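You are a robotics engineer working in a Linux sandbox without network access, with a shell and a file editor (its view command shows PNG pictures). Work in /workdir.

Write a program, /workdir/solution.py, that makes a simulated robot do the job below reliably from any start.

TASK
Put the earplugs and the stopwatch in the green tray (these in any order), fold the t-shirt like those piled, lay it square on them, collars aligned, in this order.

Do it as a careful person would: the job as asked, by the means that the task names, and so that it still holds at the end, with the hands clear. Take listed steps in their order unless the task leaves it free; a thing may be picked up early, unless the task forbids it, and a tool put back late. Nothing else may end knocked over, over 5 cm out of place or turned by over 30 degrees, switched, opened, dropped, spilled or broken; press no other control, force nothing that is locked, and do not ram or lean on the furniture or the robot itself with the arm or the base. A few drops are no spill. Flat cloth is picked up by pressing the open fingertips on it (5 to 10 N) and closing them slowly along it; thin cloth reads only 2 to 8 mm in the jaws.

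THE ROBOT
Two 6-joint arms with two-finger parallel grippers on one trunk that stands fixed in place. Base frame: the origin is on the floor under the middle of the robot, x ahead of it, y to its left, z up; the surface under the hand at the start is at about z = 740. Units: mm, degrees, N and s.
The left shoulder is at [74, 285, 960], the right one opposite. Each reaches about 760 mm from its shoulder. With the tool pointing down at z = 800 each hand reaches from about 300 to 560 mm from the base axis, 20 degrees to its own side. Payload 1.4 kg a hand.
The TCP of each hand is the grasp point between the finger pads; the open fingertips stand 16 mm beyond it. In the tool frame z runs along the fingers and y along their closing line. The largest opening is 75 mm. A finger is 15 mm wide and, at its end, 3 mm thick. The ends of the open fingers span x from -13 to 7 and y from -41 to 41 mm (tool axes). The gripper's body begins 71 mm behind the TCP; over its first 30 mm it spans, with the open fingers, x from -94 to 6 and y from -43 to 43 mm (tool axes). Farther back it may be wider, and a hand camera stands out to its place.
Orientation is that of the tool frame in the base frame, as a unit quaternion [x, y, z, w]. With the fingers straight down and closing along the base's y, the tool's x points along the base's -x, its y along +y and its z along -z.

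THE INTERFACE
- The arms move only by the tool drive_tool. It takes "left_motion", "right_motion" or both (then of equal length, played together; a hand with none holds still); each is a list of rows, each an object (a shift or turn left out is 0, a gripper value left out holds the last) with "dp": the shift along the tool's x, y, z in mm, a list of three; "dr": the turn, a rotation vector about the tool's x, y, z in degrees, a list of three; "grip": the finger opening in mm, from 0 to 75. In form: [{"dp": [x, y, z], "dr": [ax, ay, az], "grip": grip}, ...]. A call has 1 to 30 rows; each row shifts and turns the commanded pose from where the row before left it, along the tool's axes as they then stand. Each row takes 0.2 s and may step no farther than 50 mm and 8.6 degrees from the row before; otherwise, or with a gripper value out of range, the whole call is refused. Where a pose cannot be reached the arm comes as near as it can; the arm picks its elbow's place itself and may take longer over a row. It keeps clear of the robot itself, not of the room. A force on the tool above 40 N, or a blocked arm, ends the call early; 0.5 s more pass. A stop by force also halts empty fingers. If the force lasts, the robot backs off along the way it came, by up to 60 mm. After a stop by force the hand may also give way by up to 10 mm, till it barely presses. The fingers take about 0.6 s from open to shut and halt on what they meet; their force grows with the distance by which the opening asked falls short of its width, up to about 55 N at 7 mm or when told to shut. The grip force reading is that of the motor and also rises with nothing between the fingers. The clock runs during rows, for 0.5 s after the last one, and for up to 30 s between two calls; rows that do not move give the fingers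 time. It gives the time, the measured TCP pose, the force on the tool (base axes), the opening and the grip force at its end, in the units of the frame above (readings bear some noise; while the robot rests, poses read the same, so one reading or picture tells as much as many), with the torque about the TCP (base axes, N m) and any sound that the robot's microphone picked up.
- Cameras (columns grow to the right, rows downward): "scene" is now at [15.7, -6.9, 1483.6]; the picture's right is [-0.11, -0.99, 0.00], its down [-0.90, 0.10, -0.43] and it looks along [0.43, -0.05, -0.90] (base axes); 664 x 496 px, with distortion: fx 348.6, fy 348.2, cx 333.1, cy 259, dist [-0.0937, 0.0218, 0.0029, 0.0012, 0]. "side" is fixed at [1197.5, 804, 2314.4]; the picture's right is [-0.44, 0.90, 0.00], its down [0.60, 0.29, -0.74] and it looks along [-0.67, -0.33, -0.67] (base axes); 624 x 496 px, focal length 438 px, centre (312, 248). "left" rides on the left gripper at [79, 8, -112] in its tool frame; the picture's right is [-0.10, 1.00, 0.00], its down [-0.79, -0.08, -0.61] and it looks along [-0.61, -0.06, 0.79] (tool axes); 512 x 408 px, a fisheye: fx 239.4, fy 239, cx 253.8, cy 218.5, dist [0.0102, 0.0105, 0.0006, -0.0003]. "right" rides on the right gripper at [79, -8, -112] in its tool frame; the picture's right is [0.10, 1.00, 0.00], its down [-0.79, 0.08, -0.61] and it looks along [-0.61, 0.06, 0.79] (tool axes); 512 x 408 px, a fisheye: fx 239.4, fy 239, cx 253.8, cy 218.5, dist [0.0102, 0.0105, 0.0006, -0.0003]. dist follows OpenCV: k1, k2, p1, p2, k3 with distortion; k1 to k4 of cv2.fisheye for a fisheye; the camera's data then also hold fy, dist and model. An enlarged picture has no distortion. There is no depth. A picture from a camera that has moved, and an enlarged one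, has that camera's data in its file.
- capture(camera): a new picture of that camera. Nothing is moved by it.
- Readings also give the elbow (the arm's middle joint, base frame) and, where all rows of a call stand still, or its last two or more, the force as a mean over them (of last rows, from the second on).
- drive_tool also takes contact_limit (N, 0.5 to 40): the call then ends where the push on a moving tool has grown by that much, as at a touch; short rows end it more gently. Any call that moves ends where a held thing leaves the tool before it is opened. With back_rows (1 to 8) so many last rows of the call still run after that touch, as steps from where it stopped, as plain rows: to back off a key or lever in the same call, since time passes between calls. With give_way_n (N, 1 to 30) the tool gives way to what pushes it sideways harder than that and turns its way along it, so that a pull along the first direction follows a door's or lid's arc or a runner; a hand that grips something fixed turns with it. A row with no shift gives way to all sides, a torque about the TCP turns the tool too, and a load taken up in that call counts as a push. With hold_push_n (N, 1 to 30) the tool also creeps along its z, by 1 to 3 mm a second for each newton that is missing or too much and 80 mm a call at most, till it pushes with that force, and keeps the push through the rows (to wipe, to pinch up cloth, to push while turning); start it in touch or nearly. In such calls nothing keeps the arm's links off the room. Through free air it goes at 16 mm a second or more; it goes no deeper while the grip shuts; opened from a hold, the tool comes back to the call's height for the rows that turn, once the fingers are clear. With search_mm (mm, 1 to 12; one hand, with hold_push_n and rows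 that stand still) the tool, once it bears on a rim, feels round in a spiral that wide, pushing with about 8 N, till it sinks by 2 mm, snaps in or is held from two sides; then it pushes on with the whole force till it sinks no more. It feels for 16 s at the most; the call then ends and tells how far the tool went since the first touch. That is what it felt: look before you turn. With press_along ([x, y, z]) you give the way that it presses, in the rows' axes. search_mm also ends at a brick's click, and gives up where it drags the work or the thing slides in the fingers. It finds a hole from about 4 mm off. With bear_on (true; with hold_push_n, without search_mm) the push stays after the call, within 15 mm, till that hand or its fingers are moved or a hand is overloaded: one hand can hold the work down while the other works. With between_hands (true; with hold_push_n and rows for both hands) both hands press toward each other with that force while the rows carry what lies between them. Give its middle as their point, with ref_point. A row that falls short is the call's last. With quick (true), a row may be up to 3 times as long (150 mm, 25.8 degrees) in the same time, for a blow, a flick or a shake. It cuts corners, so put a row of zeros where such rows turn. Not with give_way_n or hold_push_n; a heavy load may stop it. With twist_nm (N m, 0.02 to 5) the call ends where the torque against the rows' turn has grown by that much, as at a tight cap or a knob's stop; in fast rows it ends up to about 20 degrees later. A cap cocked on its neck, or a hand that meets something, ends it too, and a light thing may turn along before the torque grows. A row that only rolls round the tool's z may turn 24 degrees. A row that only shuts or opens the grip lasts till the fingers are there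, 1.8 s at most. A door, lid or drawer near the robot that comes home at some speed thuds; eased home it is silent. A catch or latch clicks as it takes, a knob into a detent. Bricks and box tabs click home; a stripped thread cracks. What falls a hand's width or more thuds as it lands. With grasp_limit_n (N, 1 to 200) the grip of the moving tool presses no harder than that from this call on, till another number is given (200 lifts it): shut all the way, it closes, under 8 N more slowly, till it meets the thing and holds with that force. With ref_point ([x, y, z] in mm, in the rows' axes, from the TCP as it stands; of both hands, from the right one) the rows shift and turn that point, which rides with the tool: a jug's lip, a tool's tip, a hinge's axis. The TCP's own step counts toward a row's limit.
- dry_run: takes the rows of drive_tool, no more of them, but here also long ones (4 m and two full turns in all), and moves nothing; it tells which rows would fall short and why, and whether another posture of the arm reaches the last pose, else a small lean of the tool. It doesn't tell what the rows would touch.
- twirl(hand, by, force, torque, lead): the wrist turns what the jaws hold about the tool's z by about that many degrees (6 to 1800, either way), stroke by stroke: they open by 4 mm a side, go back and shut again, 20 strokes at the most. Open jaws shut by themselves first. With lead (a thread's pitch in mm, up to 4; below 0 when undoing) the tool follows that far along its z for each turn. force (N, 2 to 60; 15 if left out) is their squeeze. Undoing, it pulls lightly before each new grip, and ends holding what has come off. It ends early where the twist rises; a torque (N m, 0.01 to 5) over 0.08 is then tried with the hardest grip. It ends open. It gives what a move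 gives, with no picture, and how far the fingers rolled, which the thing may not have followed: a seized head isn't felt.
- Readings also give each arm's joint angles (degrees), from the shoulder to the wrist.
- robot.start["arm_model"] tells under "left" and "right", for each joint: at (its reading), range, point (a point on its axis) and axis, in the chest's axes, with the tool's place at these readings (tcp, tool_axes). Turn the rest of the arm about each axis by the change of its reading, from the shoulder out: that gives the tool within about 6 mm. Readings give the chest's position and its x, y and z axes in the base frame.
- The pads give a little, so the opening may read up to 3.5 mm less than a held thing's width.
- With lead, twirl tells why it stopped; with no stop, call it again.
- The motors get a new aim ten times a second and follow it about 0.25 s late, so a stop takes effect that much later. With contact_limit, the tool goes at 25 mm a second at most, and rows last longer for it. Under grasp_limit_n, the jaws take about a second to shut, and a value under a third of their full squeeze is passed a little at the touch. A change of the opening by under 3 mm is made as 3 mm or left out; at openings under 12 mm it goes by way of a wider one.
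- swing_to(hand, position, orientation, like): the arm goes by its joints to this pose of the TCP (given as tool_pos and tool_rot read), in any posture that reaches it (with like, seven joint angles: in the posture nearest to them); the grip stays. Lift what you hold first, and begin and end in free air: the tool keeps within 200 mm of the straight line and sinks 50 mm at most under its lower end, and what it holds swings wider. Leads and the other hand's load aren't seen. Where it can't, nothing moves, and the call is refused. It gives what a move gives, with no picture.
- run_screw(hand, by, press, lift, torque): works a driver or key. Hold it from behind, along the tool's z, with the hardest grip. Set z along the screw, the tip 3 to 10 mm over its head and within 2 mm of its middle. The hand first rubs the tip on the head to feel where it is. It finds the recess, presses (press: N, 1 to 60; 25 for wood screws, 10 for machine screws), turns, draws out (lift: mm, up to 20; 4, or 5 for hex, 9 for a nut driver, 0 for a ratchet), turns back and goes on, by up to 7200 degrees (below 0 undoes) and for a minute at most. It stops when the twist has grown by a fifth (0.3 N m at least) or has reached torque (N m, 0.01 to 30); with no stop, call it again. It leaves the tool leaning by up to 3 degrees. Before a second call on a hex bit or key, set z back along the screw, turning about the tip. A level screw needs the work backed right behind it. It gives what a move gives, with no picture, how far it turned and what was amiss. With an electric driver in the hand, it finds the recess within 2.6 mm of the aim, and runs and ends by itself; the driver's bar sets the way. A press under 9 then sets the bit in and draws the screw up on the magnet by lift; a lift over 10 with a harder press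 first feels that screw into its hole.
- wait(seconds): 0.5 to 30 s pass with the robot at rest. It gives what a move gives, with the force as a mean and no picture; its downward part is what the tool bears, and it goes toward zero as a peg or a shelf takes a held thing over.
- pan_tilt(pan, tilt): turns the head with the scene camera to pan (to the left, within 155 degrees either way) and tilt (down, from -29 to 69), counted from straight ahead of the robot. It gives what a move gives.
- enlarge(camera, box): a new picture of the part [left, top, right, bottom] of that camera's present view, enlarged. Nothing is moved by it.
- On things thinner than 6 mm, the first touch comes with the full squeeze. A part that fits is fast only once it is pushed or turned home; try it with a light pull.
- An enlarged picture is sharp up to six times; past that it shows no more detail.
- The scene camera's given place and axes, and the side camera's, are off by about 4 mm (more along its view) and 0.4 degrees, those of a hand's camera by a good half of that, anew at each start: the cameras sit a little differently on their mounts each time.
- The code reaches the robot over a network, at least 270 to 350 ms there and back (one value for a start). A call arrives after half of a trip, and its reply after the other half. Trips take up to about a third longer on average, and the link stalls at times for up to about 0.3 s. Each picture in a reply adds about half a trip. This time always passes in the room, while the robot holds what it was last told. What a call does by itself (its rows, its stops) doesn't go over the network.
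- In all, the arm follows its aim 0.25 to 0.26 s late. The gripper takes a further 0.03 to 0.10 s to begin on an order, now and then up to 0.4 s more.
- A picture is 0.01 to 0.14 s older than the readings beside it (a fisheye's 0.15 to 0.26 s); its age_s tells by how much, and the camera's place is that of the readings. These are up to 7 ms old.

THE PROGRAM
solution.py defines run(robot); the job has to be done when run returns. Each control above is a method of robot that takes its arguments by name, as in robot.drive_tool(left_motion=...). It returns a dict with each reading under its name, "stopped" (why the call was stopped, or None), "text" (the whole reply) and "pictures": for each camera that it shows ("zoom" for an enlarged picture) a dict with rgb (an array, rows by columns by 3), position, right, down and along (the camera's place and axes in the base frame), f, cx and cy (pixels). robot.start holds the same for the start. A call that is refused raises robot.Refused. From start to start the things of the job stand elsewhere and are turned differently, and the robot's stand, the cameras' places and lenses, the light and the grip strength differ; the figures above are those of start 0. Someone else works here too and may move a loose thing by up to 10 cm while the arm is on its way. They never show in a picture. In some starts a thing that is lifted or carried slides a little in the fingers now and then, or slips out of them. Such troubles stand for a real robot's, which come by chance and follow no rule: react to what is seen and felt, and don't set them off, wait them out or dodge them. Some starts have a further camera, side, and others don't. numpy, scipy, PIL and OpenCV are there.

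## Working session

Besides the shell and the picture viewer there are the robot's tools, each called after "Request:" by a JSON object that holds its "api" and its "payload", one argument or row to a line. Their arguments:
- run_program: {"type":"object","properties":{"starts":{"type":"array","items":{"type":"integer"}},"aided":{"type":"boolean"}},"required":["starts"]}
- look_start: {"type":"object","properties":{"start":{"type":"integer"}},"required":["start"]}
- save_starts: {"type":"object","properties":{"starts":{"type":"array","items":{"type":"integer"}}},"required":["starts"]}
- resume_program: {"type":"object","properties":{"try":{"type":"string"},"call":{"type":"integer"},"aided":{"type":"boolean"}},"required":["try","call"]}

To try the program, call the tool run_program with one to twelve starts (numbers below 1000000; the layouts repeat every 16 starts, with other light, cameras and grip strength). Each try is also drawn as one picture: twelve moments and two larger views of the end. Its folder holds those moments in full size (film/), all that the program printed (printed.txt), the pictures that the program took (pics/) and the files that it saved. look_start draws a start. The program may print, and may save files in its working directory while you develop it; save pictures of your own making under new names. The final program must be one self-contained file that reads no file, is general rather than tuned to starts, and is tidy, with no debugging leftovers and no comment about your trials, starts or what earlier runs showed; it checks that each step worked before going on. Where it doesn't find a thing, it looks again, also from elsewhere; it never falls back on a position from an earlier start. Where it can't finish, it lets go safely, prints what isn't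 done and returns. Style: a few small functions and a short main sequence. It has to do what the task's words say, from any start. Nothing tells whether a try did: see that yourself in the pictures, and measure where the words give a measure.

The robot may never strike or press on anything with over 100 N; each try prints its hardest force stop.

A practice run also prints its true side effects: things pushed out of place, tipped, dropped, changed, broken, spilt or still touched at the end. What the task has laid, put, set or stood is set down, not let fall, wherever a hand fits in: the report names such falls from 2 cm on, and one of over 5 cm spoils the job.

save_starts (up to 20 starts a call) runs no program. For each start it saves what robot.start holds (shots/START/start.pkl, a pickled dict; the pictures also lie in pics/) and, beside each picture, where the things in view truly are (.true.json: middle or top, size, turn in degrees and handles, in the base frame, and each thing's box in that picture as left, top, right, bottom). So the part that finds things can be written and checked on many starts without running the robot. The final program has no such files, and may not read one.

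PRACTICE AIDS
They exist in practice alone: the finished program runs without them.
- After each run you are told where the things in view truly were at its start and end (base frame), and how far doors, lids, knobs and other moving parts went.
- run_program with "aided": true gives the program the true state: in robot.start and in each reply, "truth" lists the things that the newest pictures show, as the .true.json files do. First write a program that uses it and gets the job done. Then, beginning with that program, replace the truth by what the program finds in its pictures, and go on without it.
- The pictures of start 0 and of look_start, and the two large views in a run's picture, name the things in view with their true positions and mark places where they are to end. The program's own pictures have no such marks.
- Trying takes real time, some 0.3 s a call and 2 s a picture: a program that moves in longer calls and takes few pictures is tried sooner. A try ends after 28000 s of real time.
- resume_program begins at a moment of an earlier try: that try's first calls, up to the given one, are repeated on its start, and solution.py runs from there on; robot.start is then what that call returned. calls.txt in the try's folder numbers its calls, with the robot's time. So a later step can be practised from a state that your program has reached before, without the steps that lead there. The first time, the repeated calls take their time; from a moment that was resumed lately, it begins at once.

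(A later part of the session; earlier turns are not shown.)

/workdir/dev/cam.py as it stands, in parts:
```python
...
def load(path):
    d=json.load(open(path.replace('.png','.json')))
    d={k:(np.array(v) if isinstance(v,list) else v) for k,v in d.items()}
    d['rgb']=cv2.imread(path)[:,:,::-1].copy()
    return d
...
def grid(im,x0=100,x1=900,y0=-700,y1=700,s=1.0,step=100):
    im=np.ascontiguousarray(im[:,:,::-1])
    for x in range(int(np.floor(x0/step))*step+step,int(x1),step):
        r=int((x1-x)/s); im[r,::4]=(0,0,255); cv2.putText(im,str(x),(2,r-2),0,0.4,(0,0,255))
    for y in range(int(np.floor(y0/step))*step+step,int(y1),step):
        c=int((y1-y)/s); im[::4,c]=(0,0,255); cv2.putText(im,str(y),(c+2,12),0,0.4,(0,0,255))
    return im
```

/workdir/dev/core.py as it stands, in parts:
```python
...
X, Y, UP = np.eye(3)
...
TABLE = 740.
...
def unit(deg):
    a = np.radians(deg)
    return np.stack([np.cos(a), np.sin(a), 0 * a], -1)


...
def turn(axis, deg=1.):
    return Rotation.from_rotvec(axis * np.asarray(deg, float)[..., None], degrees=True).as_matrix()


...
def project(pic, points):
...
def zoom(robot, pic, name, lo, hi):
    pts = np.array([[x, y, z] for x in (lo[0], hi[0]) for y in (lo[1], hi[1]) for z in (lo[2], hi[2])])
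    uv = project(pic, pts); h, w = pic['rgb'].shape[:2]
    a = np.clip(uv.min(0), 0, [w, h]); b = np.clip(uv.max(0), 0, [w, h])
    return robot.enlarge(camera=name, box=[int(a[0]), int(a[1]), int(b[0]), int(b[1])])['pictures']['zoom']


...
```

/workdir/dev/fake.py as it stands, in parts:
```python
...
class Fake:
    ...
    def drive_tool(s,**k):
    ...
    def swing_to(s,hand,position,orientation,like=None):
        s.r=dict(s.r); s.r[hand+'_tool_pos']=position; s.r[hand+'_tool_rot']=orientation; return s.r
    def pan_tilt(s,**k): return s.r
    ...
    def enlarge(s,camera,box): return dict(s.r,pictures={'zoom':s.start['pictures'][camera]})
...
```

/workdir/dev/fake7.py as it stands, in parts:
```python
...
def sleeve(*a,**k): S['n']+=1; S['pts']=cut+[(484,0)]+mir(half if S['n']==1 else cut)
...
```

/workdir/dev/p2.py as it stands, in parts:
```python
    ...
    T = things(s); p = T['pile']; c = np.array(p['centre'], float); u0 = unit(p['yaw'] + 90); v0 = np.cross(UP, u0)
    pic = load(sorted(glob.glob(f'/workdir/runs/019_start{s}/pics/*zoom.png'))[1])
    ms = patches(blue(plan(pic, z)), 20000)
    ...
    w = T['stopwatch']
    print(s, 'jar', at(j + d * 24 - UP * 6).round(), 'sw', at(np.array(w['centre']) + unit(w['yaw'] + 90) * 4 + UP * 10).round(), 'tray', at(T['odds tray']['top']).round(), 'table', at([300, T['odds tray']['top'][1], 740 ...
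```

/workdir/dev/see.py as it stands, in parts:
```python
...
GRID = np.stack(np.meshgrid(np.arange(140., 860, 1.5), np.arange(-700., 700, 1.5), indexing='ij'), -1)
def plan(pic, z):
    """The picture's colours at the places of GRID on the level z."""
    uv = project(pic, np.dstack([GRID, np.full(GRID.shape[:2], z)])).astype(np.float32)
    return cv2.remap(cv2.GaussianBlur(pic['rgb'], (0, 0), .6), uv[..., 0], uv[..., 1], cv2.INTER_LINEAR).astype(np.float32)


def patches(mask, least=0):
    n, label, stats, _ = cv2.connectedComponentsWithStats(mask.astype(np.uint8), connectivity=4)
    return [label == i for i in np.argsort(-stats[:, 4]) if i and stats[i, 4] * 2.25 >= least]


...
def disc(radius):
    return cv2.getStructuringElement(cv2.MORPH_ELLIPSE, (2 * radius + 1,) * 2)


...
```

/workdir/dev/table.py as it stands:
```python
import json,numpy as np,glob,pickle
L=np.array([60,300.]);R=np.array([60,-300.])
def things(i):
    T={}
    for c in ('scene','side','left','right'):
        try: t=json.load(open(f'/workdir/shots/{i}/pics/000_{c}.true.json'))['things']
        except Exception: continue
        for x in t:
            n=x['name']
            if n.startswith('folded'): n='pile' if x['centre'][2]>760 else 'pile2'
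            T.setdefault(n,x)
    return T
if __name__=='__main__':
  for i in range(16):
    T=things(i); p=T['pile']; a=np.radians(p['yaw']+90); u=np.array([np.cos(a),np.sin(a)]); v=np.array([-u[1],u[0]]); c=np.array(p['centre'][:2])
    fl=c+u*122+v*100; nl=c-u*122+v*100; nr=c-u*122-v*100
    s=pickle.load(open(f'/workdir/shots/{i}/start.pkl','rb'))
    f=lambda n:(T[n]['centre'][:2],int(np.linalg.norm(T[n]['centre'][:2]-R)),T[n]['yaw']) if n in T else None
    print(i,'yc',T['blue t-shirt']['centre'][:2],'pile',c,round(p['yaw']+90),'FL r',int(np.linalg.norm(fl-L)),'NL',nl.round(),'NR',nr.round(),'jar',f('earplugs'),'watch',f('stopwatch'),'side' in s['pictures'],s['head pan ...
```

```bash
cd /workdir/dev; cat > p3.py <<'E'
import glob, sys, time
exec(open('core.py').read()); exec(open('see.py').read())
from cam import load
from table import things
from collections import namedtuple
np.set_printoptions(suppress=True, precision=1, linewidth=200)
S = [0, 1, 3, 7, 8, 10, 11, 12, 13, 14, 15, 5]
Thing = namedtuple('Thing', 'name hues vivid area height outline')
def block(*levels):
    return np.array([(sx * (x - a), sy * (y - b), z) for x, y, z, c in levels for a, b in ((c, 0), (0, c)) for sx in (1, -1) for sy in (1, -1)], float)
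JAR = Thing('earplugs', (8, 31), .52, 1200, 44, np.array([unit(t) * 23.5 + UP * z for t in range(-90, 91, 15) for z in (0, 33)]))
WATCH = Thing('stopwatch', (34, 64), .55, 3600, 20, block((33, 25, 3, 3), (33, 25, 17, 3), (30, 22, 20, 3)))
TRAY = Thing('odds tray', (90, 160), .3, 24000, 35, block((88, 58, 0, 7), (90, 60, 35, 7)))
COMPASS = unit(np.arange(0, 360, 15.))[:, :2].T
def locate(pic, thing, loose=.3):
    z = TABLE + thing.height / 2
    hue, vivid, light = np.moveaxis(cv2.cvtColor(plan(pic, z), cv2.COLOR_RGB2HSV), -1, 0)
    mask = (hue > thing.hues[0]) & (hue < thing.hues[1]) & (vivid > thing.vivid) & (light > 40)
    out = []
    for patch in patches(cv2.morphologyEx(mask.astype(np.uint8), cv2.MORPH_CLOSE, disc(2)), .2 * thing.area)[:3]:
        seen = (project(pic, np.insert(GRID[patch], 2, z, 1)) @ COMPASS).max(0)
        def misfit(p):
            return np.r_[(project(pic, thing.outline @ turn(UP, p[3]).T + p[:3]) @ COMPASS).max(0) - seen, (p[2] - TABLE) / loose]
        fit = min((least_squares(misfit, [*GRID[patch].mean(0), TABLE, yaw], loss='soft_l1', diff_step=1e-4) for yaw in (45, 135, 225, 315)), key=lambda f: f.cost)
        out.append((round(fit.cost, 1), fit.x, patch.sum() * 2.25))
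    return sorted(out, key=lambda o: o[0])
if __name__ == '__main__':
  for s in S:
    T = things(s)
    pic = load(sorted(glob.glob(f'/workdir/runs/019_start{s}/pics/*zoom.png'))[0])
    t0 = time.time(); print(s, end=' ')
    for th in (JAR, WATCH, TRAY):
        r = locate(pic, th); t = T[th.name]; c = t.get('centre') or t['top']
        print(len(r), r[0][0], r[0][1][:2] - c[:2], round((r[0][1][3] - t['yaw'] - 90 * (th is WATCH) + 90) % 180 - 90) if th is not JAR else '', int(r[0][2]), [(x[0], x[1][:2]) for x in r[1:]], end=' | ')
    print(round(time.time() - t0, 1))
  for s in range(16):
    T = things(s); pic = load(f'/workdir/shots/{s}/pics/000_right.png'); print(s, end=' ')
    for th in (JAR, WATCH):
        r = locate(pic, th, 3); t = T[th.name]; c = t.get('centre')
        if r: print(len(r), r[0][0], r[0][1][:3] - [*c[:2], 740], round((r[0][1][3] - t['yaw'] - 90 * (th is WATCH) + 90) % 180 - 90) if th is not JAR else '', int(r[0][2]), end=' | ')
        else: print('-', end=' | ')
    print()
E
python p3.py
```

```text
0 1 31.8 [-10.4  19.2]  1347 [] | 2 14.6 [3.4 1. ] 3 2956 [(np.float64(49.7), array([ 842.9, -157.1]))] | 1 15.2 [1.  0.1] 0 24331 [] | 0.5
1 1 47.9 [-6.6 -0.1]  879 [] | 3 41.6 [-2.   0.5] 40 2382 [(np.float64(84.1), array([861.9, -41.9])), (np.float64(131.2), array([ 865.4, -104.6]))] | 1 17.9 [4.  2.9] 1 24837 [] | 0.6
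3 1 21.7 [-4.5 -5.2]  1530 [] | 2 9.5 [-0.1 -5.9] -3 3181 [(np.float64(52.2), array([838.5, -73.4]))] | 1 41.6 [ 7.3 -8.8] 3 22943 [] | 0.8
7 1 37.0 [-5.2  6.1]  1098 [] | 2 33.3 [-1.8  4.2] 35 2988 [(np.float64(40.5), array([ 841.1, -124.9]))] | 1 11.9 [4.4 3.5] 0 24795 [] | 0.9
8 1 44.3 [-2.3  2.9]  983 [] | 3 23.2 [3.1 4.8] 3 2560 [(np.float64(96.2), array([866.7, -37.8])), (np.float64(106.0), array([864.6, -90.5]))] | 1 20.5 [4.6 2.1] 1 24648 [] | 0.9
10 1 28.0 [ 1.2 -4.7]  1397 [] | 3 12.7 [ 3.1 -7.6] 2 3008 [(np.float64(89.7), array([864.4, -41.7])), (np.float64(124.8), array([ 868.8, -100.7]))] | 1 8.7 [2.6 2.8] 0 25647 [] | 0.6
11 1 24.5 [15.4 -5.9]  1257 [] | 1 6.6 [ 21.  -10.1] 1 3330 [] | 1 8.3 [15.3  2.6] 0 25825 [] | 0.4
12 2 32.8 [-3.5 13.3]  1266 [(np.float64(102.1), array([851.3, 316.3]))] | 3 24.7 [ 2.6 14. ] 0 2558 [(np.float64(60.5), array([ 847.2, -157.2])), (np.float64(90.1), array([861.9, -89.7]))] | 1 20.4 [8.5 7.8] 1 24408 [] | 0.8
13 1 32.4 [-8.5 -0.8]  1329 [] | 3 33.3 [-3.2  0.9] -41 2801 [(np.float64(55.4), array([ 840.3, -203. ])), (np.float64(79.4), array([ 856.6, -134.3]))] | 1 25.3 [-0.3 -3.9] 0 23544 [] | 1.2
14 1 27.7 [-1.5  5.9]  1383 [] | 3 14.6 [0.2 4.6] 3 2943 [(np.float64(81.3), array([ 857.3, -123.4])), (np.float64(86.6), array([ 856.5, -176.6]))] | 1 15.0 [-5.8  4.5] 0 24338 [] | 1.5
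15 1 29.5 [-19.3  12.8]  1352 [] | 3 22.0 [-0.9  3.6] 1 2486 [(np.float64(72.4), array([ 857.9, -109.5])), (np.float64(89.7), array([860.7, -39.3]))] | 1 30.6 [9.2 5.8] 1 24003 [] | 0.7
5 1 44.8 [2.6 1.3]  985 [] | 1 18.7 [8.  1.6] -2 2747 [] | 1 12.2 [8.  0.5] 1 24968 [] | 0.4
0 1 25.9 [ 45.1 -20.4 -45.2]  1496 | 1 70.9 [  71.2  -44.4 -100.7] 35 1611 | 
1 - | 1 32.4 [ 30.3  16.1 -18.5] 48 2508 | 
2 1 22.0 [ 36.5 -17.9 -18.6]  2085 | 1 18.5 [ 46.2  -7.8 -36.7] 2 2763 | 
3 1 22.4 [ 34.8  15.6 -38.8]  1698 | 1 8.5 [  4.9  15.3 -16.2] 0 3366 | 
4 1 27.5 [ 40.2  24.6 -52.5]  1518 | 1 24.9 [ 41.1  33.3 -41.5] -2 2666 | 
5 1 56.0 [ 26.   18.3 -65.9]  911 | 1 30.8 [ 31.5   6.1 -54.9] 2 2403 | 
6 - | - | 
7 1 54.8 [ 157.5   26.3 -111.2]  803 | - | 
8 - | 1 59.3 [ 89.4  33.9 -86. ] 38 2196 | 
9 - | 1 5.8 [ 33.1 -20.9 -14.5] -2 3080 | 
10 - | 1 11.6 [ 35.5   5.7 -28.2] -3 2898 | 
11 1 75.0 [ 122.3   54.6 -122.2]  578 | 1 14.0 [ 21.   14.7 -30. ] -2 3048 | 
12 - | - | 
13 3 1.0 [-133.2 1015.    -0.2]  3030 | 1 20.5 [ 29.1  10.3 -44.8] 1 2677 | 
14 1 24.5 [ 59.6 -37.1 -44.6]  1543 | - | 
15 1 58.2 [ 125.6   18.7 -102. ]  825 | 1 15.5 [ 21.   -7.7 -38.2] -4 2445 | 
```

```bash
mkdir -p /workdir/dev/f; cd /workdir/dev/f; cat > 1_arm.py <<'E'
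"""Puts the earplugs and the stopwatch in the tray, then folds the t-shirt and lays it on the pile.

Places are in the base frame (mm) and angles in degrees. A hand's place is the middle between its fingertips.
"""
import re
from collections import namedtuple

import cv2
import numpy as np
from scipy.ndimage import binary_fill_holes, map_coordinates
from scipy.optimize import least_squares
from scipy.spatial.transform import Rotation

X, Y, UP = np.eye(3)
SIDES = {'left': 1, 'right': -1}
TABLE, CLOTH, PILE_TOP = 740., 742., 783.
OBSTACLES = {}  # name: middle, half size and top of a thing that has been seen


class Unfinished(Exception):
    """A step could not be done."""


# ---------------------------------------------------------------- geometry

def unit(degrees):
    a = np.radians(degrees)
    return np.stack([np.cos(a), np.sin(a), 0 * a], -1)


def heading(d):
    return np.degrees(np.arctan2(d[..., 1], d[..., 0]))


def left_of(d):
    return np.cross(UP, d)


def at_z(p, z=CLOTH):
    return np.array([p[0], p[1], z])


def distance(p, q):
    return np.hypot(p[0] - q[0], p[1] - q[1])


def turn(axis, degrees=1.):
    return Rotation.from_rotvec(axis * np.asarray(degrees, float)[..., None], degrees=True).as_matrix()


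def rotvec(rot):
    return Rotation.from_matrix(rot).as_rotvec(degrees=True)


def angle(a, b):
    return np.degrees(np.arccos(((a * b).sum((-2, -1)) / 2 - .5).clip(-1, 1)))


def tool(yaw=0, lean=0):
    """Orientation of a hand that faces yaw, its fingertips level and leaning that way."""
    return turn(UP, yaw) @ turn(Y, 180 - lean)


def leaning(yaw, lean, toward):
    """Orientation of a hand that faces yaw while its fingers lean toward another heading."""
    return turn(np.cross(unit(toward), UP), lean) @ tool(yaw)


# ---------------------------------------------------------------- model of the arms

BASE = {hand: np.array([60., 300. * side, 960.]) for hand, side in SIDES.items()}
SHOULDER, UPPER_ARM, FOREARM, WRIST_LINK = 20., 264., 252.2, 74.
TIP = np.array([-3., 0., 16.])  # from the TCP, in tool axes
WRIST = TIP + [44., 0., 166.3]
LOW, HIGH = np.array([[-88., -88., -90., -72., -86., -116.], [88., 118., 159., 99.5, 86., 116.]])
STIFF = np.array([80., 80., 80., 10., 10., 10.])  # N m per radian
PLAY = np.array([.45, 1.2, .9, 1.1, .8, .8])  # by this much friction holds each joint back
REACH = 772
PLATE_FRONT, PLATE_SIDE, PLATE_TOP = 164, 440, 867
BALLS = np.array([(-44, 0, -130), (-44, 0, -90), (-70, 25, -70), (-70, -25, -70), (-15, 25, -70), (-15, -25, -70),
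                  (-15, 20, -25), (-15, -20, -25), (-3, 20, 5), (-3, -20, 5), (82, 0, -115), (40, 0, -113)]) - TIP
RADII = np.array([50] * 5 + [58] + [50] * 4 + [52] * 2 + [40] * 2 + [28] * 4 + [22, 22, 12, 12, 24, 10])
PARK = {'left': (np.array([250., 550, 930]), tool(50)), 'right': (np.array([220., -620, 930]), tool(-60))}


def inverse(hand, tip, rots):
    """Joint angles for each orientation, and the least margin that they leave to the arm's limits."""
    rots = rots.reshape(-1, 3, 3)
    wrist = tip - rots @ WRIST - BASE[hand]
    out, x, z = unit(heading(wrist)), rots[:, :, 0], rots[:, :, 2]
    pitch = np.arctan2(-z[:, 2], (z * out).sum(1))
    ahead, high = (wrist * out).sum(1) - SHOULDER - WRIST_LINK * np.cos(pitch), wrist[:, 2] + WRIST_LINK * np.sin(pitch)
    span = np.hypot(ahead, high)
    bend = np.arccos(np.clip((span ** 2 - UPPER_ARM ** 2 - FOREARM ** 2) / (2 * UPPER_ARM * FOREARM), -1, 1))
    lift = np.arctan2(ahead, high) - np.arctan2(FOREARM * np.sin(bend), UPPER_ARM + FOREARM * np.cos(bend))
    unrolled = -out * np.sin(pitch)[:, None] - UP * np.cos(pitch)[:, None]
    roll = np.arctan2((np.cross(z, unrolled) * x).sum(1), (unrolled * x).sum(1))
    sway = np.arcsin((z * left_of(out)).sum(1).clip(-1, 1))
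    q = np.c_[heading(wrist), np.degrees(np.c_[lift, bend, np.pi / 2 + pitch - lift - bend, sway, roll])]
    return q, np.minimum(np.minimum(q - LOW, HIGH - q).min(1), (UPPER_ARM + FOREARM - span) * .4)


def solve(hand, tip, rot):
    return inverse(hand, tip, rot)[0][0]


def forward(hand, q):
    """The hand's place and orientation and the places of shoulder, elbow and wrist, for each row of joint angles."""
    q = np.atleast_2d(q)
    out = unit(q[:, 0])
    joints = [BASE[hand] + SHOULDER * out]
    for length, slope in zip((UPPER_ARM, FOREARM, WRIST_LINK), np.radians(np.cumsum(q[:, 1:4], 1)).T):
        joints.append(joints[-1] + length * (out * np.sin(slope)[:, None] + UP * np.cos(slope)[:, None]))
    rots = turn(UP, q[:, 0]) @ turn(Y, q[:, 1:4].sum(1)) @ turn(X, -q[:, 4]) @ turn(UP, q[:, 5])
    return joints[-1] + rots @ WRIST, rots, np.stack(joints, 1)


def levers(hand, q):
    """How far the fingertips rise (m) for a radian of each joint."""
    heights = forward(hand, q + np.r_[np.zeros((1, 6)), np.eye(6) * .01])[0][:, 2]
    return (heights[1:] - heights[0]) / np.radians(.01) / 1000


def bearing(hand, q, force):
    """What to add to the joints' aim so that the soft arm presses down with this force, within a safe offset."""
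    lever = levers(hand, q)
    return np.degrees(-min(force, .056 / (lever ** 2 / STIFF).sum()) * lever / STIFF)


def hull(opening):
    """Corners of the fingers, the gripper and its camera, from the fingertips in tool axes."""
    g = opening / 2
    rings = [(16, -13, 7, g + 3.5), (-10, -34, 7, g + 8.5), (-37, -55, 7, g + 12.5), (-59, -94, 7, 62),
             (-85, -94, 7, 43), (-109, -90, 15, 32), (-174, -76, -12, 32)]
    body = [(x, y, z) for z, back, front, half in rings for x in (back, front) for y in (-half, half)]
    camera = [(x, y, z) for x in (66, 98) for y in (-16, 16) for z in (-130, -98)]
    return np.array(body + camera + [(35, 0, -112)]) - TIP


def clearance(tip, rots, opening, sink):
    """Least distance of the hand from the robot's plate (after sinking by sink), the table and the obstacles."""
    x, y, z = np.moveaxis(rots @ hull(opening).T + np.reshape(tip, (-1, 3, 1)), 1, 0)
    room = np.maximum(np.maximum(x - PLATE_FRONT, abs(y) - PLATE_SIDE), z - sink - PLATE_TOP).min(1)
    x, y, z = x[:, 8:], y[:, 8:], z[:, 8:]
    room = np.minimum(room, z.min(1) - TABLE - 8)
    for middle, half, top in OBSTACLES.values():
        beside = np.maximum(abs(x - middle[0]) - half[0], abs(y - middle[1]) - half[1])
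        room = np.minimum(room, np.maximum(beside, z - top).min(1))
    return room


def elbow_room(hand, q, tip, rots):
    """Distance by which the hand and its camera clear their own upper arm."""
    slope, out = np.radians(q[:, 1:2]), unit(q[:, 0])
    arm = (out * np.sin(slope) + UP * np.cos(slope))[:, None]
    parts = (tip - BASE[hand] - SHOULDER * out)[:, None] + BALLS[2:11] @ rots.transpose(0, 2, 1)
    along = (parts * arm).sum(-1, keepdims=True).clip(0, UPPER_ARM)
    return (np.linalg.norm(parts - along * arm, axis=-1) - RADII[-10:-1] - ([60] * 8 + [40])).min(1)


def apart(left, right):
    """Least distance between the two arms at these joint angles."""
    def balls(hand, q):
        tips, rots, p = forward(hand, q)
        links = [p[:, i:i + 1] + (p[:, i + 1:i + 2] - p[:, i:i + 1]) * np.arange(0, 1, .2)[:, None] for i in (0, 1)]
        return np.concatenate([*links, p[:, 2:], tips[:, None] + BALLS @ rots.transpose(0, 2, 1)], 1).astype(np.float32)

    a, b = balls('left', left), balls('right', right)
    squares = (a * a).sum(-1)[:, :, None] + (b * b).sum(-1)[:, None] - 2 * a @ b.transpose(0, 2, 1)
    return (np.sqrt(squares.clip(0)) - RADII[:, None] - RADII).min((1, 2))


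def other(hand):
    return 'right' if hand == 'left' else 'left'


def strain(hand, tip, rots, margin=6, opening=45, sink=0, beside=None):
    """Joint angles for each orientation, and a price for nearing limits, obstacles or the other arm's angles beside."""
    q, room = inverse(hand, tip, rots)
    free = np.minimum(clearance(tip, rots, opening, sink), elbow_room(hand, q, tip, rots))
    price = 20 * (np.maximum(margin - room, 0) + np.maximum(6 - free, 0))
    if beside is not None:
        price += 3 * np.maximum(46 - apart(**{hand: q, other(hand): beside}), 0)
    return q, price


def spread_turns(count, most):
    axes = np.random.default_rng(0).normal(size=(count, 3))
    return turn(axes / np.linalg.norm(axes, axis=1)[:, None], most * np.linspace(0, 1, count) ** .7)


NUDGES = spread_turns(2500, 120), spread_turns(500, 24), spread_turns(500, 6)


def nearest(hand, tip, like, **limits):
    """The orientation that reaches tip freely and is least turned from like."""
    best = like
    for nudges in NUDGES:
        rots = nudges @ best
        best = rots[np.argmin(strain(hand, tip, rots, **limits)[1] + angle(rots, like))]
    return best


def postures(tips, likes, **limits):
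    """Joint angles that bring each hand to its tip, near its liked orientation and clear of the other hand."""
    q = {}
    for hand in 2 * sorted(tips, reverse=True):
        if hand not in q or len(q) == 2 and apart(**q)[0] < 44:
            q[hand] = solve(hand, tips[hand], nearest(hand, tips[hand], likes[hand], beside=q.get(other(hand)), **limits))
    return q


# ---------------------------------------------------------------- driving the arms

class Arms:
    """Moves the arms through stations. A station maps hands to joint aims and may set 'grip', 'step' (mm) and 'rows'."""

    def __init__(self, robot):
        self.robot, self.last, self.view = robot, robot.start, None
        self.aim = {hand: self.joints(hand) for hand in SIDES}

    def pose(self, hand):
        rot = Rotation.from_quat(self.last[hand + '_tool_rot']).as_matrix()
        return self.last[hand + '_tool_pos'] + rot @ TIP, rot

    def joints(self, hand):
        return solve(hand, *self.pose(hand))

    def gap(self, hand):
        return self.last[hand + '_finger_gap']

    def steered(self, hand, q):
        """The aim that brings the sticky joints from where they are to q."""
        now = self.joints(hand)
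        lag, way = self.aim[hand] - now, np.sign(q - now)
        return np.where(abs(q - now) < .1, self.aim[hand], q + np.where(way * lag > .5 * PLAY, lag, way * PLAY))

    def rows(self, station, hands):
        """The rows that lead from the present aims to the station's, which become the aims."""
        ends, count = {hand: station.get(hand, self.aim[hand]) for hand in hands}, station.get('rows', 1)
        for hand in hands:
            tips, rots, _ = forward(hand, np.linspace(self.aim[hand], ends[hand], 9))
            shift = np.linalg.norm(np.diff(tips, axis=0), axis=1).max() / station.get('step', 44)
            count = max(count, int(np.ceil(8 * max(shift, angle(rots[:-1], rots[1:]).max() / 8.2))))
        rows = [{} for _ in range(count)]
        for hand in hands:
            tips, rots, _ = forward(hand, np.linspace(self.aim[hand], ends[hand], count + 1))
            for row, shift, a, b in zip(rows, np.diff(tips - rots @ TIP, axis=0), rots, rots[1:]):
                row[hand] = {'dp': (a.T @ shift).tolist(), 'dr': rotvec(a.T @ b).tolist()}
            if 'grip' in station and hand in station:
                rows[0][hand]['grip'] = float(station['grip'])
        self.aim.update(ends)
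        return rows

    def go(self, *stations, **options):
        """Plays the stations and tells whether all went well. One that is out of reach is skipped."""
        hands = [hand for hand in SIDES if any(hand in station for station in stations)]
        rows = [(i, row) for i, station in enumerate(stations) for row in self.rows(station, hands)]
        for first in range(0, len(rows) if hands else 0, 30):
            part = rows[first:first + 30]
            self.last = self.robot.drive_tool(**{hand + '_motion': [row[hand] for _, row in part] for hand in hands}, **options)
            short = re.search(r'out of reach.*?row (\d+)', self.last['text'])
            if self.last['stopped'] or short:
                self.aim.update({hand: self.joints(hand) for hand in hands})
                if short:
                    self.go(*stations[part[min(int(short[1]), len(part)) - 1][0] + 1:], **options)
                return False
        return True

    def path(self, ways, end=None, likes=None, step=35, opening=10):
        """Stations along each hand's way, in the orientations likes or else turning evenly toward end."""
        def rot(hand, q):
            return forward(hand, q)[1][0]

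        q, lead, stations = {hand: self.joints(hand) for hand in ways}, dict.fromkeys(ways, 0), []
        count = len(next(iter(ways.values())))
        if not likes:
            last = postures({h: way[-1] for h, way in ways.items()}, end or {h: rot(h, q[h]) for h in ways}, opening=opening)
        for i in range(count):
            like = {h: likes[h][i] if likes else rot(h, q[h]) @ turn(rotvec(rot(h, q[h]).T @ rot(h, last[h])), 1 / (count - i))
                    for h in ways}
            was, q = q, postures({h: way[i] for h, way in ways.items()}, like, opening=opening)
            lead = {h: np.clip(lead[h] + 2 * (q[h] - was[h]), -PLAY, PLAY) for h in ways}
            stations.append({'step': step, **{h: q[h] + lead[h] for h in ways}})
        return stations

    def follow(self, ways, **manner):
        return self.go(*self.path(ways, **manner))

    def settle(self, hand, tip, rot):
        """Brings a hand to rest as exactly as can be at a pose close by."""
        q = postures({hand: tip}, {hand: rot}, margin=3, opening=self.gap(hand))[hand]
        return self.go({hand: self.steered(hand, q), 'step': 20}, {'rows': 1})

    def travel(self, goals, **more):
        """Takes the hands through free air to their joint aims, in the order that keeps the arms farthest apart."""
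        def room(order):
            at, least = dict(self.aim), 55
            for move in order:
                least = min(least, apart(**{h: np.linspace(at[h], move.get(h, at[h]), 12) for h in SIDES}).min())
                at.update(move)
            return least

        singly = [{hand: q} for hand, q in goals.items()]
        order = max([goals], singly, singly[::-1], key=room)
        if not any(self.go(*[{**move, **more} for move in order], {'rows': 1}) for _ in range(2)):
            raise Unfinished('an arm is blocked')

    def park(self, hands):
        self.travel({hand: solve(hand, *PARK[hand]) for hand in hands})

    def clear_view(self):
        """Swings the arms out of the way and turns the head to the table."""
        for hand, (tip, rot) in PARK.items():
            self.last = self.robot.swing_to(hand=hand, position=(tip - rot @ TIP).tolist(),
                                            orientation=Rotation.from_matrix(rot).as_quat().tolist())
            self.aim[hand] = self.joints(hand) if self.last['stopped'] else solve(hand, tip, rot)
        self.robot.pan_tilt(pan=0, tilt=62)
        self.view = self.capture('scene')

    def capture(self, camera):
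        return self.robot.capture(camera=camera)['pictures'][camera]

    def look(self, middle, half):
        """An enlarged picture, by the head's camera, of the table within half (x, y) of middle."""
        seen = project(self.view, [at_z(middle, TABLE) + [half[0] * i, half[1] * j, 0] for i in (-1, 1) for j in (-1, 1)])
        size = self.view['rgb'].shape[1::-1]
        box = np.r_[seen.min(0).clip(0, size), seen.max(0).clip(0, size)].astype(int)
        return self.robot.enlarge(camera='scene', box=box.tolist())['pictures']['zoom']

    def let_go(self):
        """Lowers whatever a hand still holds till it touches, then opens and lifts the hand."""
        for hand in SIDES:
            self.aim[hand] = self.joints(hand)
        holding = [hand for hand in SIDES if self.gap(hand) < 30 or self.last[hand + '_grasp_force'] > 5]
        if holding:
            self.go(*self.path({hand: [at_z(self.pose(hand)[0], TABLE + 10)] for hand in holding}), contact_limit=10)
            self.go({**{hand: self.joints(hand) for hand in holding}, 'grip': 70, 'rows': 4})
            self.follow({hand: [at_z(self.pose(hand)[0], PILE_TOP + 90)] for hand in holding})


E
cat > 2_see.py <<'E'
# ---------------------------------------------------------------- seeing

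CELL = 1.5
GRID = np.stack(np.meshgrid(np.arange(140., 880, CELL), np.arange(-720., 720, CELL), indexing='ij'), -1)
WHOLE_TABLE = (510, 0), (340, 690)
SHIRT_PLACE = (480, 10), (310, 410)
COMPASS = unit(np.arange(0., 360, 15))[:, :2].T


def project(pic, points):
    """The pixels at which a picture shows these points."""
    x, y, z = np.moveaxis((np.asarray(points, float) - pic['position']) @ np.c_[pic['right'], pic['down'], pic['along']], -1, 0)
    k = pic.get('dist')
    if pic.get('model') == 'fisheye':
        r = np.hypot(x, y) + 1e-9
        t = np.arctan2(r, z)
        scale = t * np.polyval(np.r_[k[::-1], 1], t * t) / r
        u, v = x * scale, y * scale
    else:
        u, v = x / z, y / z
        if k is not None:
            r2 = u * u + v * v
            scale = 1 + k[0] * r2 + k[1] * r2 ** 2 + k[4] * r2 ** 3
            u, v = u * scale + 2 * k[2] * u * v + k[3] * (r2 + 2 * u * u), v * scale + k[2] * (r2 + 2 * v * v) + 2 * k[3] * u * v
    return np.stack([pic['f'] * u + pic['cx'], pic.get('fy', pic['f']) * v + pic['cy']], -1)


def rays(pic, pixels):
    """The directions in which a hand's fisheye sees these pixels."""
    p = (pixels - [pic['cx'], pic['cy']]) / [pic['f'], pic['fy']]
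    seen = t = np.linalg.norm(p, axis=1) + 1e-9
    for _ in range(6):
        t = seen / np.polyval(np.r_[pic['dist'][::-1], 1], t * t)
    return np.c_[p * (np.sin(t) / seen)[:, None], np.cos(t)] @ np.array([pic['right'], pic['down'], pic['along']])


def plan(pic, z):
    """The picture's colours at the places of GRID on the level z."""
    pixels = project(pic, np.insert(GRID, 2, z, -1)).astype(np.float32)
    return cv2.remap(cv2.GaussianBlur(pic['rgb'], (0, 0), .6), pixels, None, cv2.INTER_LINEAR).astype(np.float32)


def morph(mask, how, radius):
    disc = cv2.getStructuringElement(cv2.MORPH_ELLIPSE, (2 * radius + 1,) * 2)
    return cv2.morphologyEx(mask.astype(np.uint8), how, disc) > 0


def patches(mask, least):
    """The connected parts of a plan that cover at least so many square mm, the largest first."""
    _, labels, stats, _ = cv2.connectedComponentsWithStats(mask.astype(np.uint8), connectivity=4)
    return [labels == i for i in np.argsort(-stats[:, 4]) if i and stats[i, 4] * CELL ** 2 >= least]


def blue(rgb):
    r, g, b = np.moveaxis(rgb, -1, 0)
    return cv2.morphologyEx((((b - r) / (b + r + 12) > .2) & (b > g)).astype(np.uint8), cv2.MORPH_OPEN, np.ones((3, 3))) > 0


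def solid(mask):
    return binary_fill_holes(morph(mask, cv2.MORPH_CLOSE, 4))


def search(arms, name, spot, place=WHOLE_TABLE):
    """What spot finds in a picture from the head or, failing that, in wider ones and those from each hand."""
    for view in (place, WHOLE_TABLE):
        found = spot(arms.look(*view))
        if found is not None:
            return found
    for hand, side in SIDES.items():
        for y in (420, 150):
            arms.travel(postures({hand: np.array([450., y * side, 920])}, {hand: tool(0, 25)}))
            found = spot(arms.capture(hand))
            arms.park([hand])
            if found is not None:
                return found
    raise Unfinished(f'cannot find the {name}')


def hand_error(arms, hand, outline, z=CLOTH + 2):
    """Shift and turn of the true hand against its reading, from how its camera sees the shirt's known outline."""
    pic, tip = arms.capture(hand), arms.pose(hand)[0]
    rgb = cv2.GaussianBlur(pic['rgb'], (0, 0), .8).astype(np.float32)
    cloth = morph(blue(rgb), cv2.MORPH_CLOSE, 6)
    bare = ~cloth & (rgb[..., 0] > .5 * np.percentile(rgb[..., 0][~cloth], 85))
    border = cloth & ~morph(cloth, cv2.MORPH_ERODE, 1) & morph(bare, cv2.MORPH_DILATE, 3)
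    sight = rays(pic, np.argwhere(border)[:, ::-1].astype(float))
    outside, inside = (cv2.distanceTransform(mask.astype(np.uint8), cv2.DIST_L2, 5) for mask in (~outline, outline))
    field = CELL * cv2.GaussianBlur(outside - inside, (0, 0), 1).astype(float)

    def landing(error):
        rot = turn(error[3:])
        eye, ray = tip + error[:3] + rot @ (pic['position'] - tip), sight @ rot.T
        far = (z - eye[2]) / np.minimum(ray[:, 2], -.05)
        p = eye[:2] + far[:, None] * ray[:, :2]
        return map_coordinates(field, ((p - GRID[0, 0]) / CELL).T, order=1, mode='nearest'), p, far

    error, spread = np.zeros(6), np.array([7., 7, 6, 3, 3, 3])
    off, p, far = landing(error)
    keep = (far < 520) & (sight[:, 2] < -.3) & (p[:, 0] > 150) & (abs(off) < 15 + .12 * far)
    sight, weight = sight[keep], 240 * np.sqrt(-sight[keep, 2]) / far[keep]
    if len(sight) < 60:
        return error
    for scale in (12, 8, 5, 3, 2, 2, 1.5, 1.5, 1.5):
        miss = landing(error)[0] * weight
        slope = np.stack([landing(error + step)[0] * weight - miss for step in np.eye(6) * .2], 1) / .2
        trust = .1 / (scale ** 2 + miss ** 2) / (1 + (miss / scale / 3) ** 2)
        error = error - np.linalg.solve(slope.T * trust @ slope + np.diag(spread ** -2), slope.T @ (trust * miss) + error / spread ** 2)
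    return error * ((abs(landing(error)[0] * weight) < 2).mean() > .4)


# ---------------------------------------------------------------- outlines of cloth

def extreme(points, direction):
    along = points @ direction[:2]
    return at_z(points[along > along.max() - 2.5].mean(0))


def rim(outline, u, v, along):
    """The outline's point on the side v, that far along u."""
    points = GRID[outline]
    off = abs(points @ u[:2] - along)
    return at_z(u * along + v * (points[off < off.min() + 6] @ v[:2]).max())


def end_line(outline, middle, u):
    """How far along u the middle part of the outline reaches."""
    points = GRID[outline]
    return np.percentile(points[abs((points - middle[:2]) @ left_of(u)[:2]) < 62] @ u[:2], 99.8)


def long_axis(outline, u, first, last):
    """Far end, direction and width of a shape that lies roughly along u, from these shares of its two sides."""
    points = GRID[outline]
    along, across = points @ u[:2], points @ left_of(u)[:2]
    cuts = along.min() + np.linspace(first, last, 30) * np.ptp(along)
    sides = np.array([(across[abs(along - cut) < 2].max(), across[abs(along - cut) < 2].min()) for cut in cuts])
    middle = u * cuts.mean() + left_of(u) * sides.mean()
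    u = unit(heading(u) + np.degrees(np.arctan(np.polyfit(cuts, sides.mean(1), 1)[0])))
    return at_z(middle + u * ((points @ u[:2]).max() - middle @ u)), u, np.ptp(sides.mean(0))


Flat = namedtuple('Flat', 'hem u span')  # middle of the hem, direction to the collar, half the span of the sleeves
Packet = namedtuple('Packet', 'middle u length width')  # u points to the collar
SHIRT_LENGTH, HEM_TO_CUFF = 487, 386


def flat_frame(outline):
    u = X
    for _ in range(3):
        left, right = (extreme(GRID[outline], .26 * u + side * left_of(u)) for side in (1, -1))
        u = unit(heading(left - right) - 90)
    return Flat((left + right) / 2 - HEM_TO_CUFF * u, u, distance(left, right) / 2)


def with_hem(outline, flat):
    """The outline carried on behind the robot's plate, down to the hem."""
    along, across = (GRID - flat.hem[:2]) @ flat.u[:2], GRID @ left_of(flat.u)[:2]
    band = across[outline & (along > 30) & (along < max(40, along[outline].min() + 10))]
    return outline & (along > 30) | (along > 0) & (along <= 30) & (across > band.min()) & (across < band.max())


def packet(outline, roughly):
    """The tightest box round the folded shirt, whose collar points to about that heading."""
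    def ends(u, share):
        return np.percentile(GRID[outline] @ np.c_[u, left_of(u)][:2], [share, 100 - share], axis=0)

    u = min(unit(roughly + np.arange(-44., 45)), key=lambda u: np.prod(np.diff(ends(u, 1), axis=0)))
    low, high = ends(u, .2)
    return Packet(at_z((low + high) / 2 @ [u, left_of(u)]), u, *(high - low))


def find_pile(arms):
    """The pile of folded shirts and the part of the table that it hides. It is the printed cloth farthest to the right."""
    def spot(pic):
        found = [solid(patch) for patch in patches(blue(plan(pic, PILE_TOP - 15)), 25000)
                 if (binary_fill_holes(patch) & ~patch).sum() > 200]
        outline = min(found, key=lambda patch: GRID[patch][:, 1].mean(), default=None)
        return None if outline is None or outline.sum() * CELL ** 2 > 65000 else outline

    middle = GRID[search(arms, 'pile', spot)].mean(0)
    outline, u = search(arms, 'pile', spot, (middle, (200, 200))), X
    for _ in range(3):
        end, u, width = long_axis(outline, u, .15, .8)
    length = SHIRT_LENGTH / 2
    middle = at_z(end + u * (np.percentile(GRID[outline] @ u[:2], 98) - end @ u - length / 2 + 15), PILE_TOP)
    OBSTACLES['pile'] = middle, (130, 120), PILE_TOP + 2
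    return Packet(middle, u, length, width)


def cloth_patches(pic, pile, z):
    """The patches of cloth in a picture that don't belong to the pile."""
    along, across = np.moveaxis((GRID - pile.middle[:2]) @ np.c_[pile.u, left_of(pile.u)][:2], -1, 0)
    return patches(blue(plan(pic, z)) & ~((abs(along - 10) < 150) & (across < 116)), 300)


def find_shirt(arms, pile, z=CLOTH + 2):
    def spot(pic):
        return next((solid(patch) for patch in cloth_patches(pic, pile, z) if patch.sum() * CELL ** 2 > 25000), None)

    return search(arms, 't-shirt', spot, SHIRT_PLACE)


E
cat > 3_things.py <<'E'
# ---------------------------------------------------------------- the small things and the tray

Thing = namedtuple('Thing', 'name hues vivid area height corners grip round slot')
Spot = namedtuple('Spot', 'foot yaw')


def block(*levels):
    """Corners of a block from its half length, half width, height and chamfer at several levels."""
    return np.array([(i * (x - a), j * (y - b), z) for x, y, z, cut in levels
                     for a, b in ((cut, 0), (0, cut)) for i in (1, -1) for j in (1, -1)], float)


JAR_SIDE = np.array([unit(float(t)) * 23.5 + UP * z for t in range(-90, 91, 15) for z in (0, 34)])
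EARPLUGS = Thing('earplugs', (8, 31), .5, 1200, 44, JAR_SIDE, grip=13, round=True, slot=-43)
STOPWATCH = Thing('stopwatch', (34, 64), .5, 3300, 20, block((33, 25, 3, 3), (33, 25, 17, 3), (30, 22, 20, 3)),
                  grip=3, round=False, slot=34)
TRAY = Thing('green tray', (90, 160), .3, 24000, 35, block((88, 58, 0, 7), (90, 60, 35, 7)), grip=0, round=False, slot=0)
TRAY_FLOOR, TRAY_INSIDE = 4, (80, 50)


def locate(pic, thing, near=None, unsure=.1):
    """Fits a thing's known shape to its patch of colour. Its level may be off by about unsure (mm)."""
    z = TABLE + thing.height / 2
    hue, vivid, light = np.moveaxis(cv2.cvtColor(plan(pic, z), cv2.COLOR_RGB2HSV), -1, 0)
    mask = (hue > thing.hues[0]) & (hue < thing.hues[1]) & (vivid > thing.vivid) & (light > 40)
    for patch in patches(morph(mask, cv2.MORPH_CLOSE, 2), .2 * thing.area):
        middle = GRID[patch].mean(0)
        if min(distance(middle, base) for base in BASE.values()) < REACH and (near is None or distance(middle, near) < 140):
            break
    else:
        return None
    seen = (project(pic, np.insert(GRID[patch], 2, z, 1)) @ COMPASS).max(0)

    def misfit(p):
        shown = (project(pic, thing.corners @ turn(UP, p[3]).T + p[:3]) @ COMPASS).max(0)
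        return np.r_[shown - seen - p[4], (p[2] - TABLE) / unsure, (p[4] - 1) / .3]

    fits = [least_squares(misfit, [*middle, TABLE, yaw, 1], loss='soft_l1') for yaw in (20, 110, 200, 290)]
    best = min(fits, key=lambda fit: fit.cost).x
    return Spot(best[:3], (best[3] + 90) % 180 - 90)


def find(arms, thing):
    """Where a thing stands, from a look at the table and a closer one; it is noted as an obstacle."""
    rough = search(arms, thing.name, lambda pic: locate(pic, thing))
    size = abs(thing.corners).max()
    spot = locate(arms.look(rough.foot, (size + 60,) * 2), thing, rough.foot) or rough
    half = abs(thing.corners @ turn(UP, spot.yaw).T).max(0) + 5 if thing is TRAY else (45, 45)
    OBSTACLES[thing.name] = spot.foot, half, TABLE + thing.height + 4
    return spot


def hold_pose(hand, thing, foot, twist, lean):
    """The pose in which a hand holds a thing, twisted from the arm's heading. A flat hand takes it higher and less deep."""
    yaw = heading(foot - BASE[hand]) + twist
    deep = np.sign(lean) * np.interp(abs(lean), (0, 44, 60), (0, 7, -5))
    high = np.minimum(thing.grip + np.interp(abs(lean), (0, 44, 60), (0, 7, 28)), thing.height - 4)
    return foot + unit(yaw) * deep[..., None] + UP * high[..., None], tool(yaw, lean)


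def choose_hold(arms, hand, thing, spot, goal):
    """Twist and lean for taking a thing, and those for setting it down level at goal."""
    twists, leans = np.arange(-112., 113, 4), np.arange(-20., 61, 2)
    twist, lean = (grid.ravel() for grid in np.meshgrid(twists, leans, indexing='ij'))

    def prices(at, any_way, like):
        tips, rots = hold_pose(hand, thing, at_z(at.foot, TABLE), twist, lean)
        q, price = strain(hand, tips, rots, margin=4, opening=75)
        askew = abs((heading(at.foot - BASE[hand]) + twist - at.yaw + 90) % 180 - 90) * (not any_way)
        price += np.minimum(askew * (1 + askew / 8), 200 + 20 * (90 - askew)) + np.maximum(45 - q[:, 2], 0)
        return (price + .15 * angle(rots, like) + .05 * abs(twist)).reshape(len(twists), -1)

    here, there = prices(spot, thing.round, arms.pose(hand)[1]), prices(goal, False, tool(goal.yaw))
    total = here[:, :, None] + there.min(0) + (leans[:, None] - leans) ** 2 / 6
    i, j, k = np.unravel_index(total.argmin(), total.shape)
    return np.array([twists[i], leans[j]]), np.array([twists[there[:, k].argmin()], leans[k]])


def take(arms, hand, thing, spot, goal):
    """Closes in on a thing under the hand's own camera and grips it. Gives its place and the two holds, or None."""
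    close = False
    for _ in range(7):
        first, last = choose_hold(arms, hand, thing, spot, goal)
        tip, rot = hold_pose(hand, thing, spot.foot, *first)
        now = arms.pose(hand)
        off = distance(tip, now[0]) + angle(rot, now[1])
        if close and off < 20:
            arms.settle(hand, (tip + at_z(tip, now[0][2])) / 2, rot)
            if arms.settle(hand, tip, rot):
                arms.go({hand: arms.aim[hand], 'grip': 0, 'rows': 6}, grasp_limit_n=30)
            return (spot.foot, first, last) if 35 < arms.gap(hand) < 72 else None
        if close and off >= 50:
            arms.follow({hand: [now[0] + UP * 50]}, opening=75)
        close = off < 50
        if close:
            arms.settle(hand, at_z(tip, spot.foot[2] + thing.height + 16), rot)
        else:
            arms.travel(postures({hand: at_z(tip, TABLE + 85)}, {hand: rot}, opening=75), grip=75)
        spot = locate(arms.capture(hand), thing, spot.foot, unsure=4)
        if spot is None:
            break
    return None


def bring(arms, hand, thing, foot, first, last, goal):
    """Carries the held thing low over the table, and over what is in its way, to above goal. Tells whether it is still held."""
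    def level(p):
        under = [top for middle, half, top in OBSTACLES.values() if (abs(p - middle)[:2] < np.add(half, 70)).all()]
        return max([TABLE + 14, *under]) + 22

    shares = np.linspace(0, 1, int(distance(foot, goal.foot) / 45) + 2)[:, None]
    feet = [at_z(p, level(p)) for p in foot + (goal.foot - foot) * shares]
    tips, rots = zip(*[hold_pose(hand, thing, p, *hold) for p, hold in zip(feet, first + (last - first) * shares)])
    arms.go(*arms.path({hand: tips}, likes={hand: rots}, step=30, opening=50), {'rows': 1})
    return arms.gap(hand) > 35 and distance(arms.pose(hand)[0], tips[-1]) < 40


def set_down(arms, hand, thing, foot, hold):
    """Lowers the held thing till it bears lightly on what is under it."""
    tip, rot = hold_pose(hand, thing, foot, *hold)
    arms.settle(hand, at_z(tip, arms.pose(hand)[0][2]), rot)
    arms.settle(hand, tip + UP * 14, rot)
    q = solve(hand, tip - UP * 4, rot)
    arms.go({hand: arms.steered(hand, q) + bearing(hand, q, 2), 'step': 7}, {'rows': 2})


def withdraw(arms, hand):
    """Opens the fingers a little where they are, lifts them clear and parks the hand."""
    arms.go({hand: arms.joints(hand), 'grip': np.clip(arms.gap(hand) + 16, 64, 75), 'rows': 4}, grasp_limit_n=200)
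    tip = arms.pose(hand)[0]
    arms.follow({hand: [tip + UP * 25, at_z(tip, max(tip[2] + 50, TABLE + 110))]}, step=20, opening=64)
    arms.park([hand])


def stow(arms, thing, pile):
    """Gets a thing into the tray. If only the right hand reaches it, that hand first sets it down beside the shirt."""
    for tries_left in range(6, -1, -1):
        tray, spot = find(arms, TRAY), find(arms, thing)
        del OBSTACLES[thing.name]
        if (abs((spot.foot - tray.foot) @ turn(UP, tray.yaw))[:2] < TRAY_INSIDE).all():
            return
        if not tries_left:
            raise Unfinished(f'cannot get the {thing.name} into the tray')
        outline = find_shirt(arms, pile)
        flat = flat_frame(outline)
        if distance(spot.foot, BASE['left']) < max(560, distance(spot.foot, BASE['right'])):
            hand, goal = 'left', Spot(tray.foot + unit(tray.yaw) * thing.slot + UP * TRAY_FLOOR, tray.yaw)
        else:
            beside = at_z(rim(outline, flat.u, left_of(flat.u), flat.hem @ flat.u + 78) + left_of(flat.u) * 42, TABLE)
            hand, goal = 'right', Spot(beside, heading(beside - BASE['right']))
        taken = take(arms, hand, thing, spot, goal)
        if taken and bring(arms, hand, thing, *taken, goal):
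            error = hand_error(arms, hand, with_hem(outline, flat))[:3] if hand == 'left' else 0
            set_down(arms, hand, thing, goal.foot - error, taken[2])
        withdraw(arms, hand)


def stow_things(arms, pile):
    """Takes the nearer and taller thing first, so that it isn't in the way of the other."""
    order = sorted((EARPLUGS, STOPWATCH), key=lambda thing: distance(find(arms, thing).foot, BASE['right']) - 3 * thing.height)
    for thing in order:
        stow(arms, thing, pile)


E
cat > 4_cloth.py <<'E'
# ---------------------------------------------------------------- handling cloth

HALF_WIDTH = 101  # from the shirt's middle line to each lengthwise fold


def stances(held, outs, yaws, opening):
    """Orientations with level fingertips and well bent elbows that face about yaws, or else close along outs."""
    twist, lean = (grid.ravel() for grid in np.meshgrid(np.arange(-180., 180, 4), np.arange(-60., 61, 2)))
    askew = abs(twist if yaws else (twist + 90) % 180 - 90)
    rots, beside = {}, None
    for hand in 2 * list(held):
        options = tool((yaws[hand] if yaws else heading(outs[hand]) - 90) + twist, lean)
        q, price = strain(hand, held[hand] + outs[hand] * opening / 4, options, sink=28, beside=beside)
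        best = np.argmin(price + np.hypot(3 * askew, lean) + .05 * abs(q[:, 5]) + 1.5 * np.maximum(55 - q[:, 2], 0))
        rots[hand], beside = options[best], q[best] if len(held) == 2 else None
    return rots


def pinch(arms, outline, held, outs, opening, yaws=None, sweep=0, stack=0, least=1):
    """Pinches an edge: one fingertip presses on held, the other comes in from the side outs. Gives the hands' errors.

    The inner fingertip stands higher by stack and stays in place if sweep is 1; a full grip reads at least least.
    """
    hands, rots = list(held), stances(held, outs, yaws, opening)
    spots = {h: held[h] + outs[h] * opening / 2 for h in hands}
    arms.travel(postures({h: spots[h] + UP * 90 for h in hands}, rots), grip=opening)
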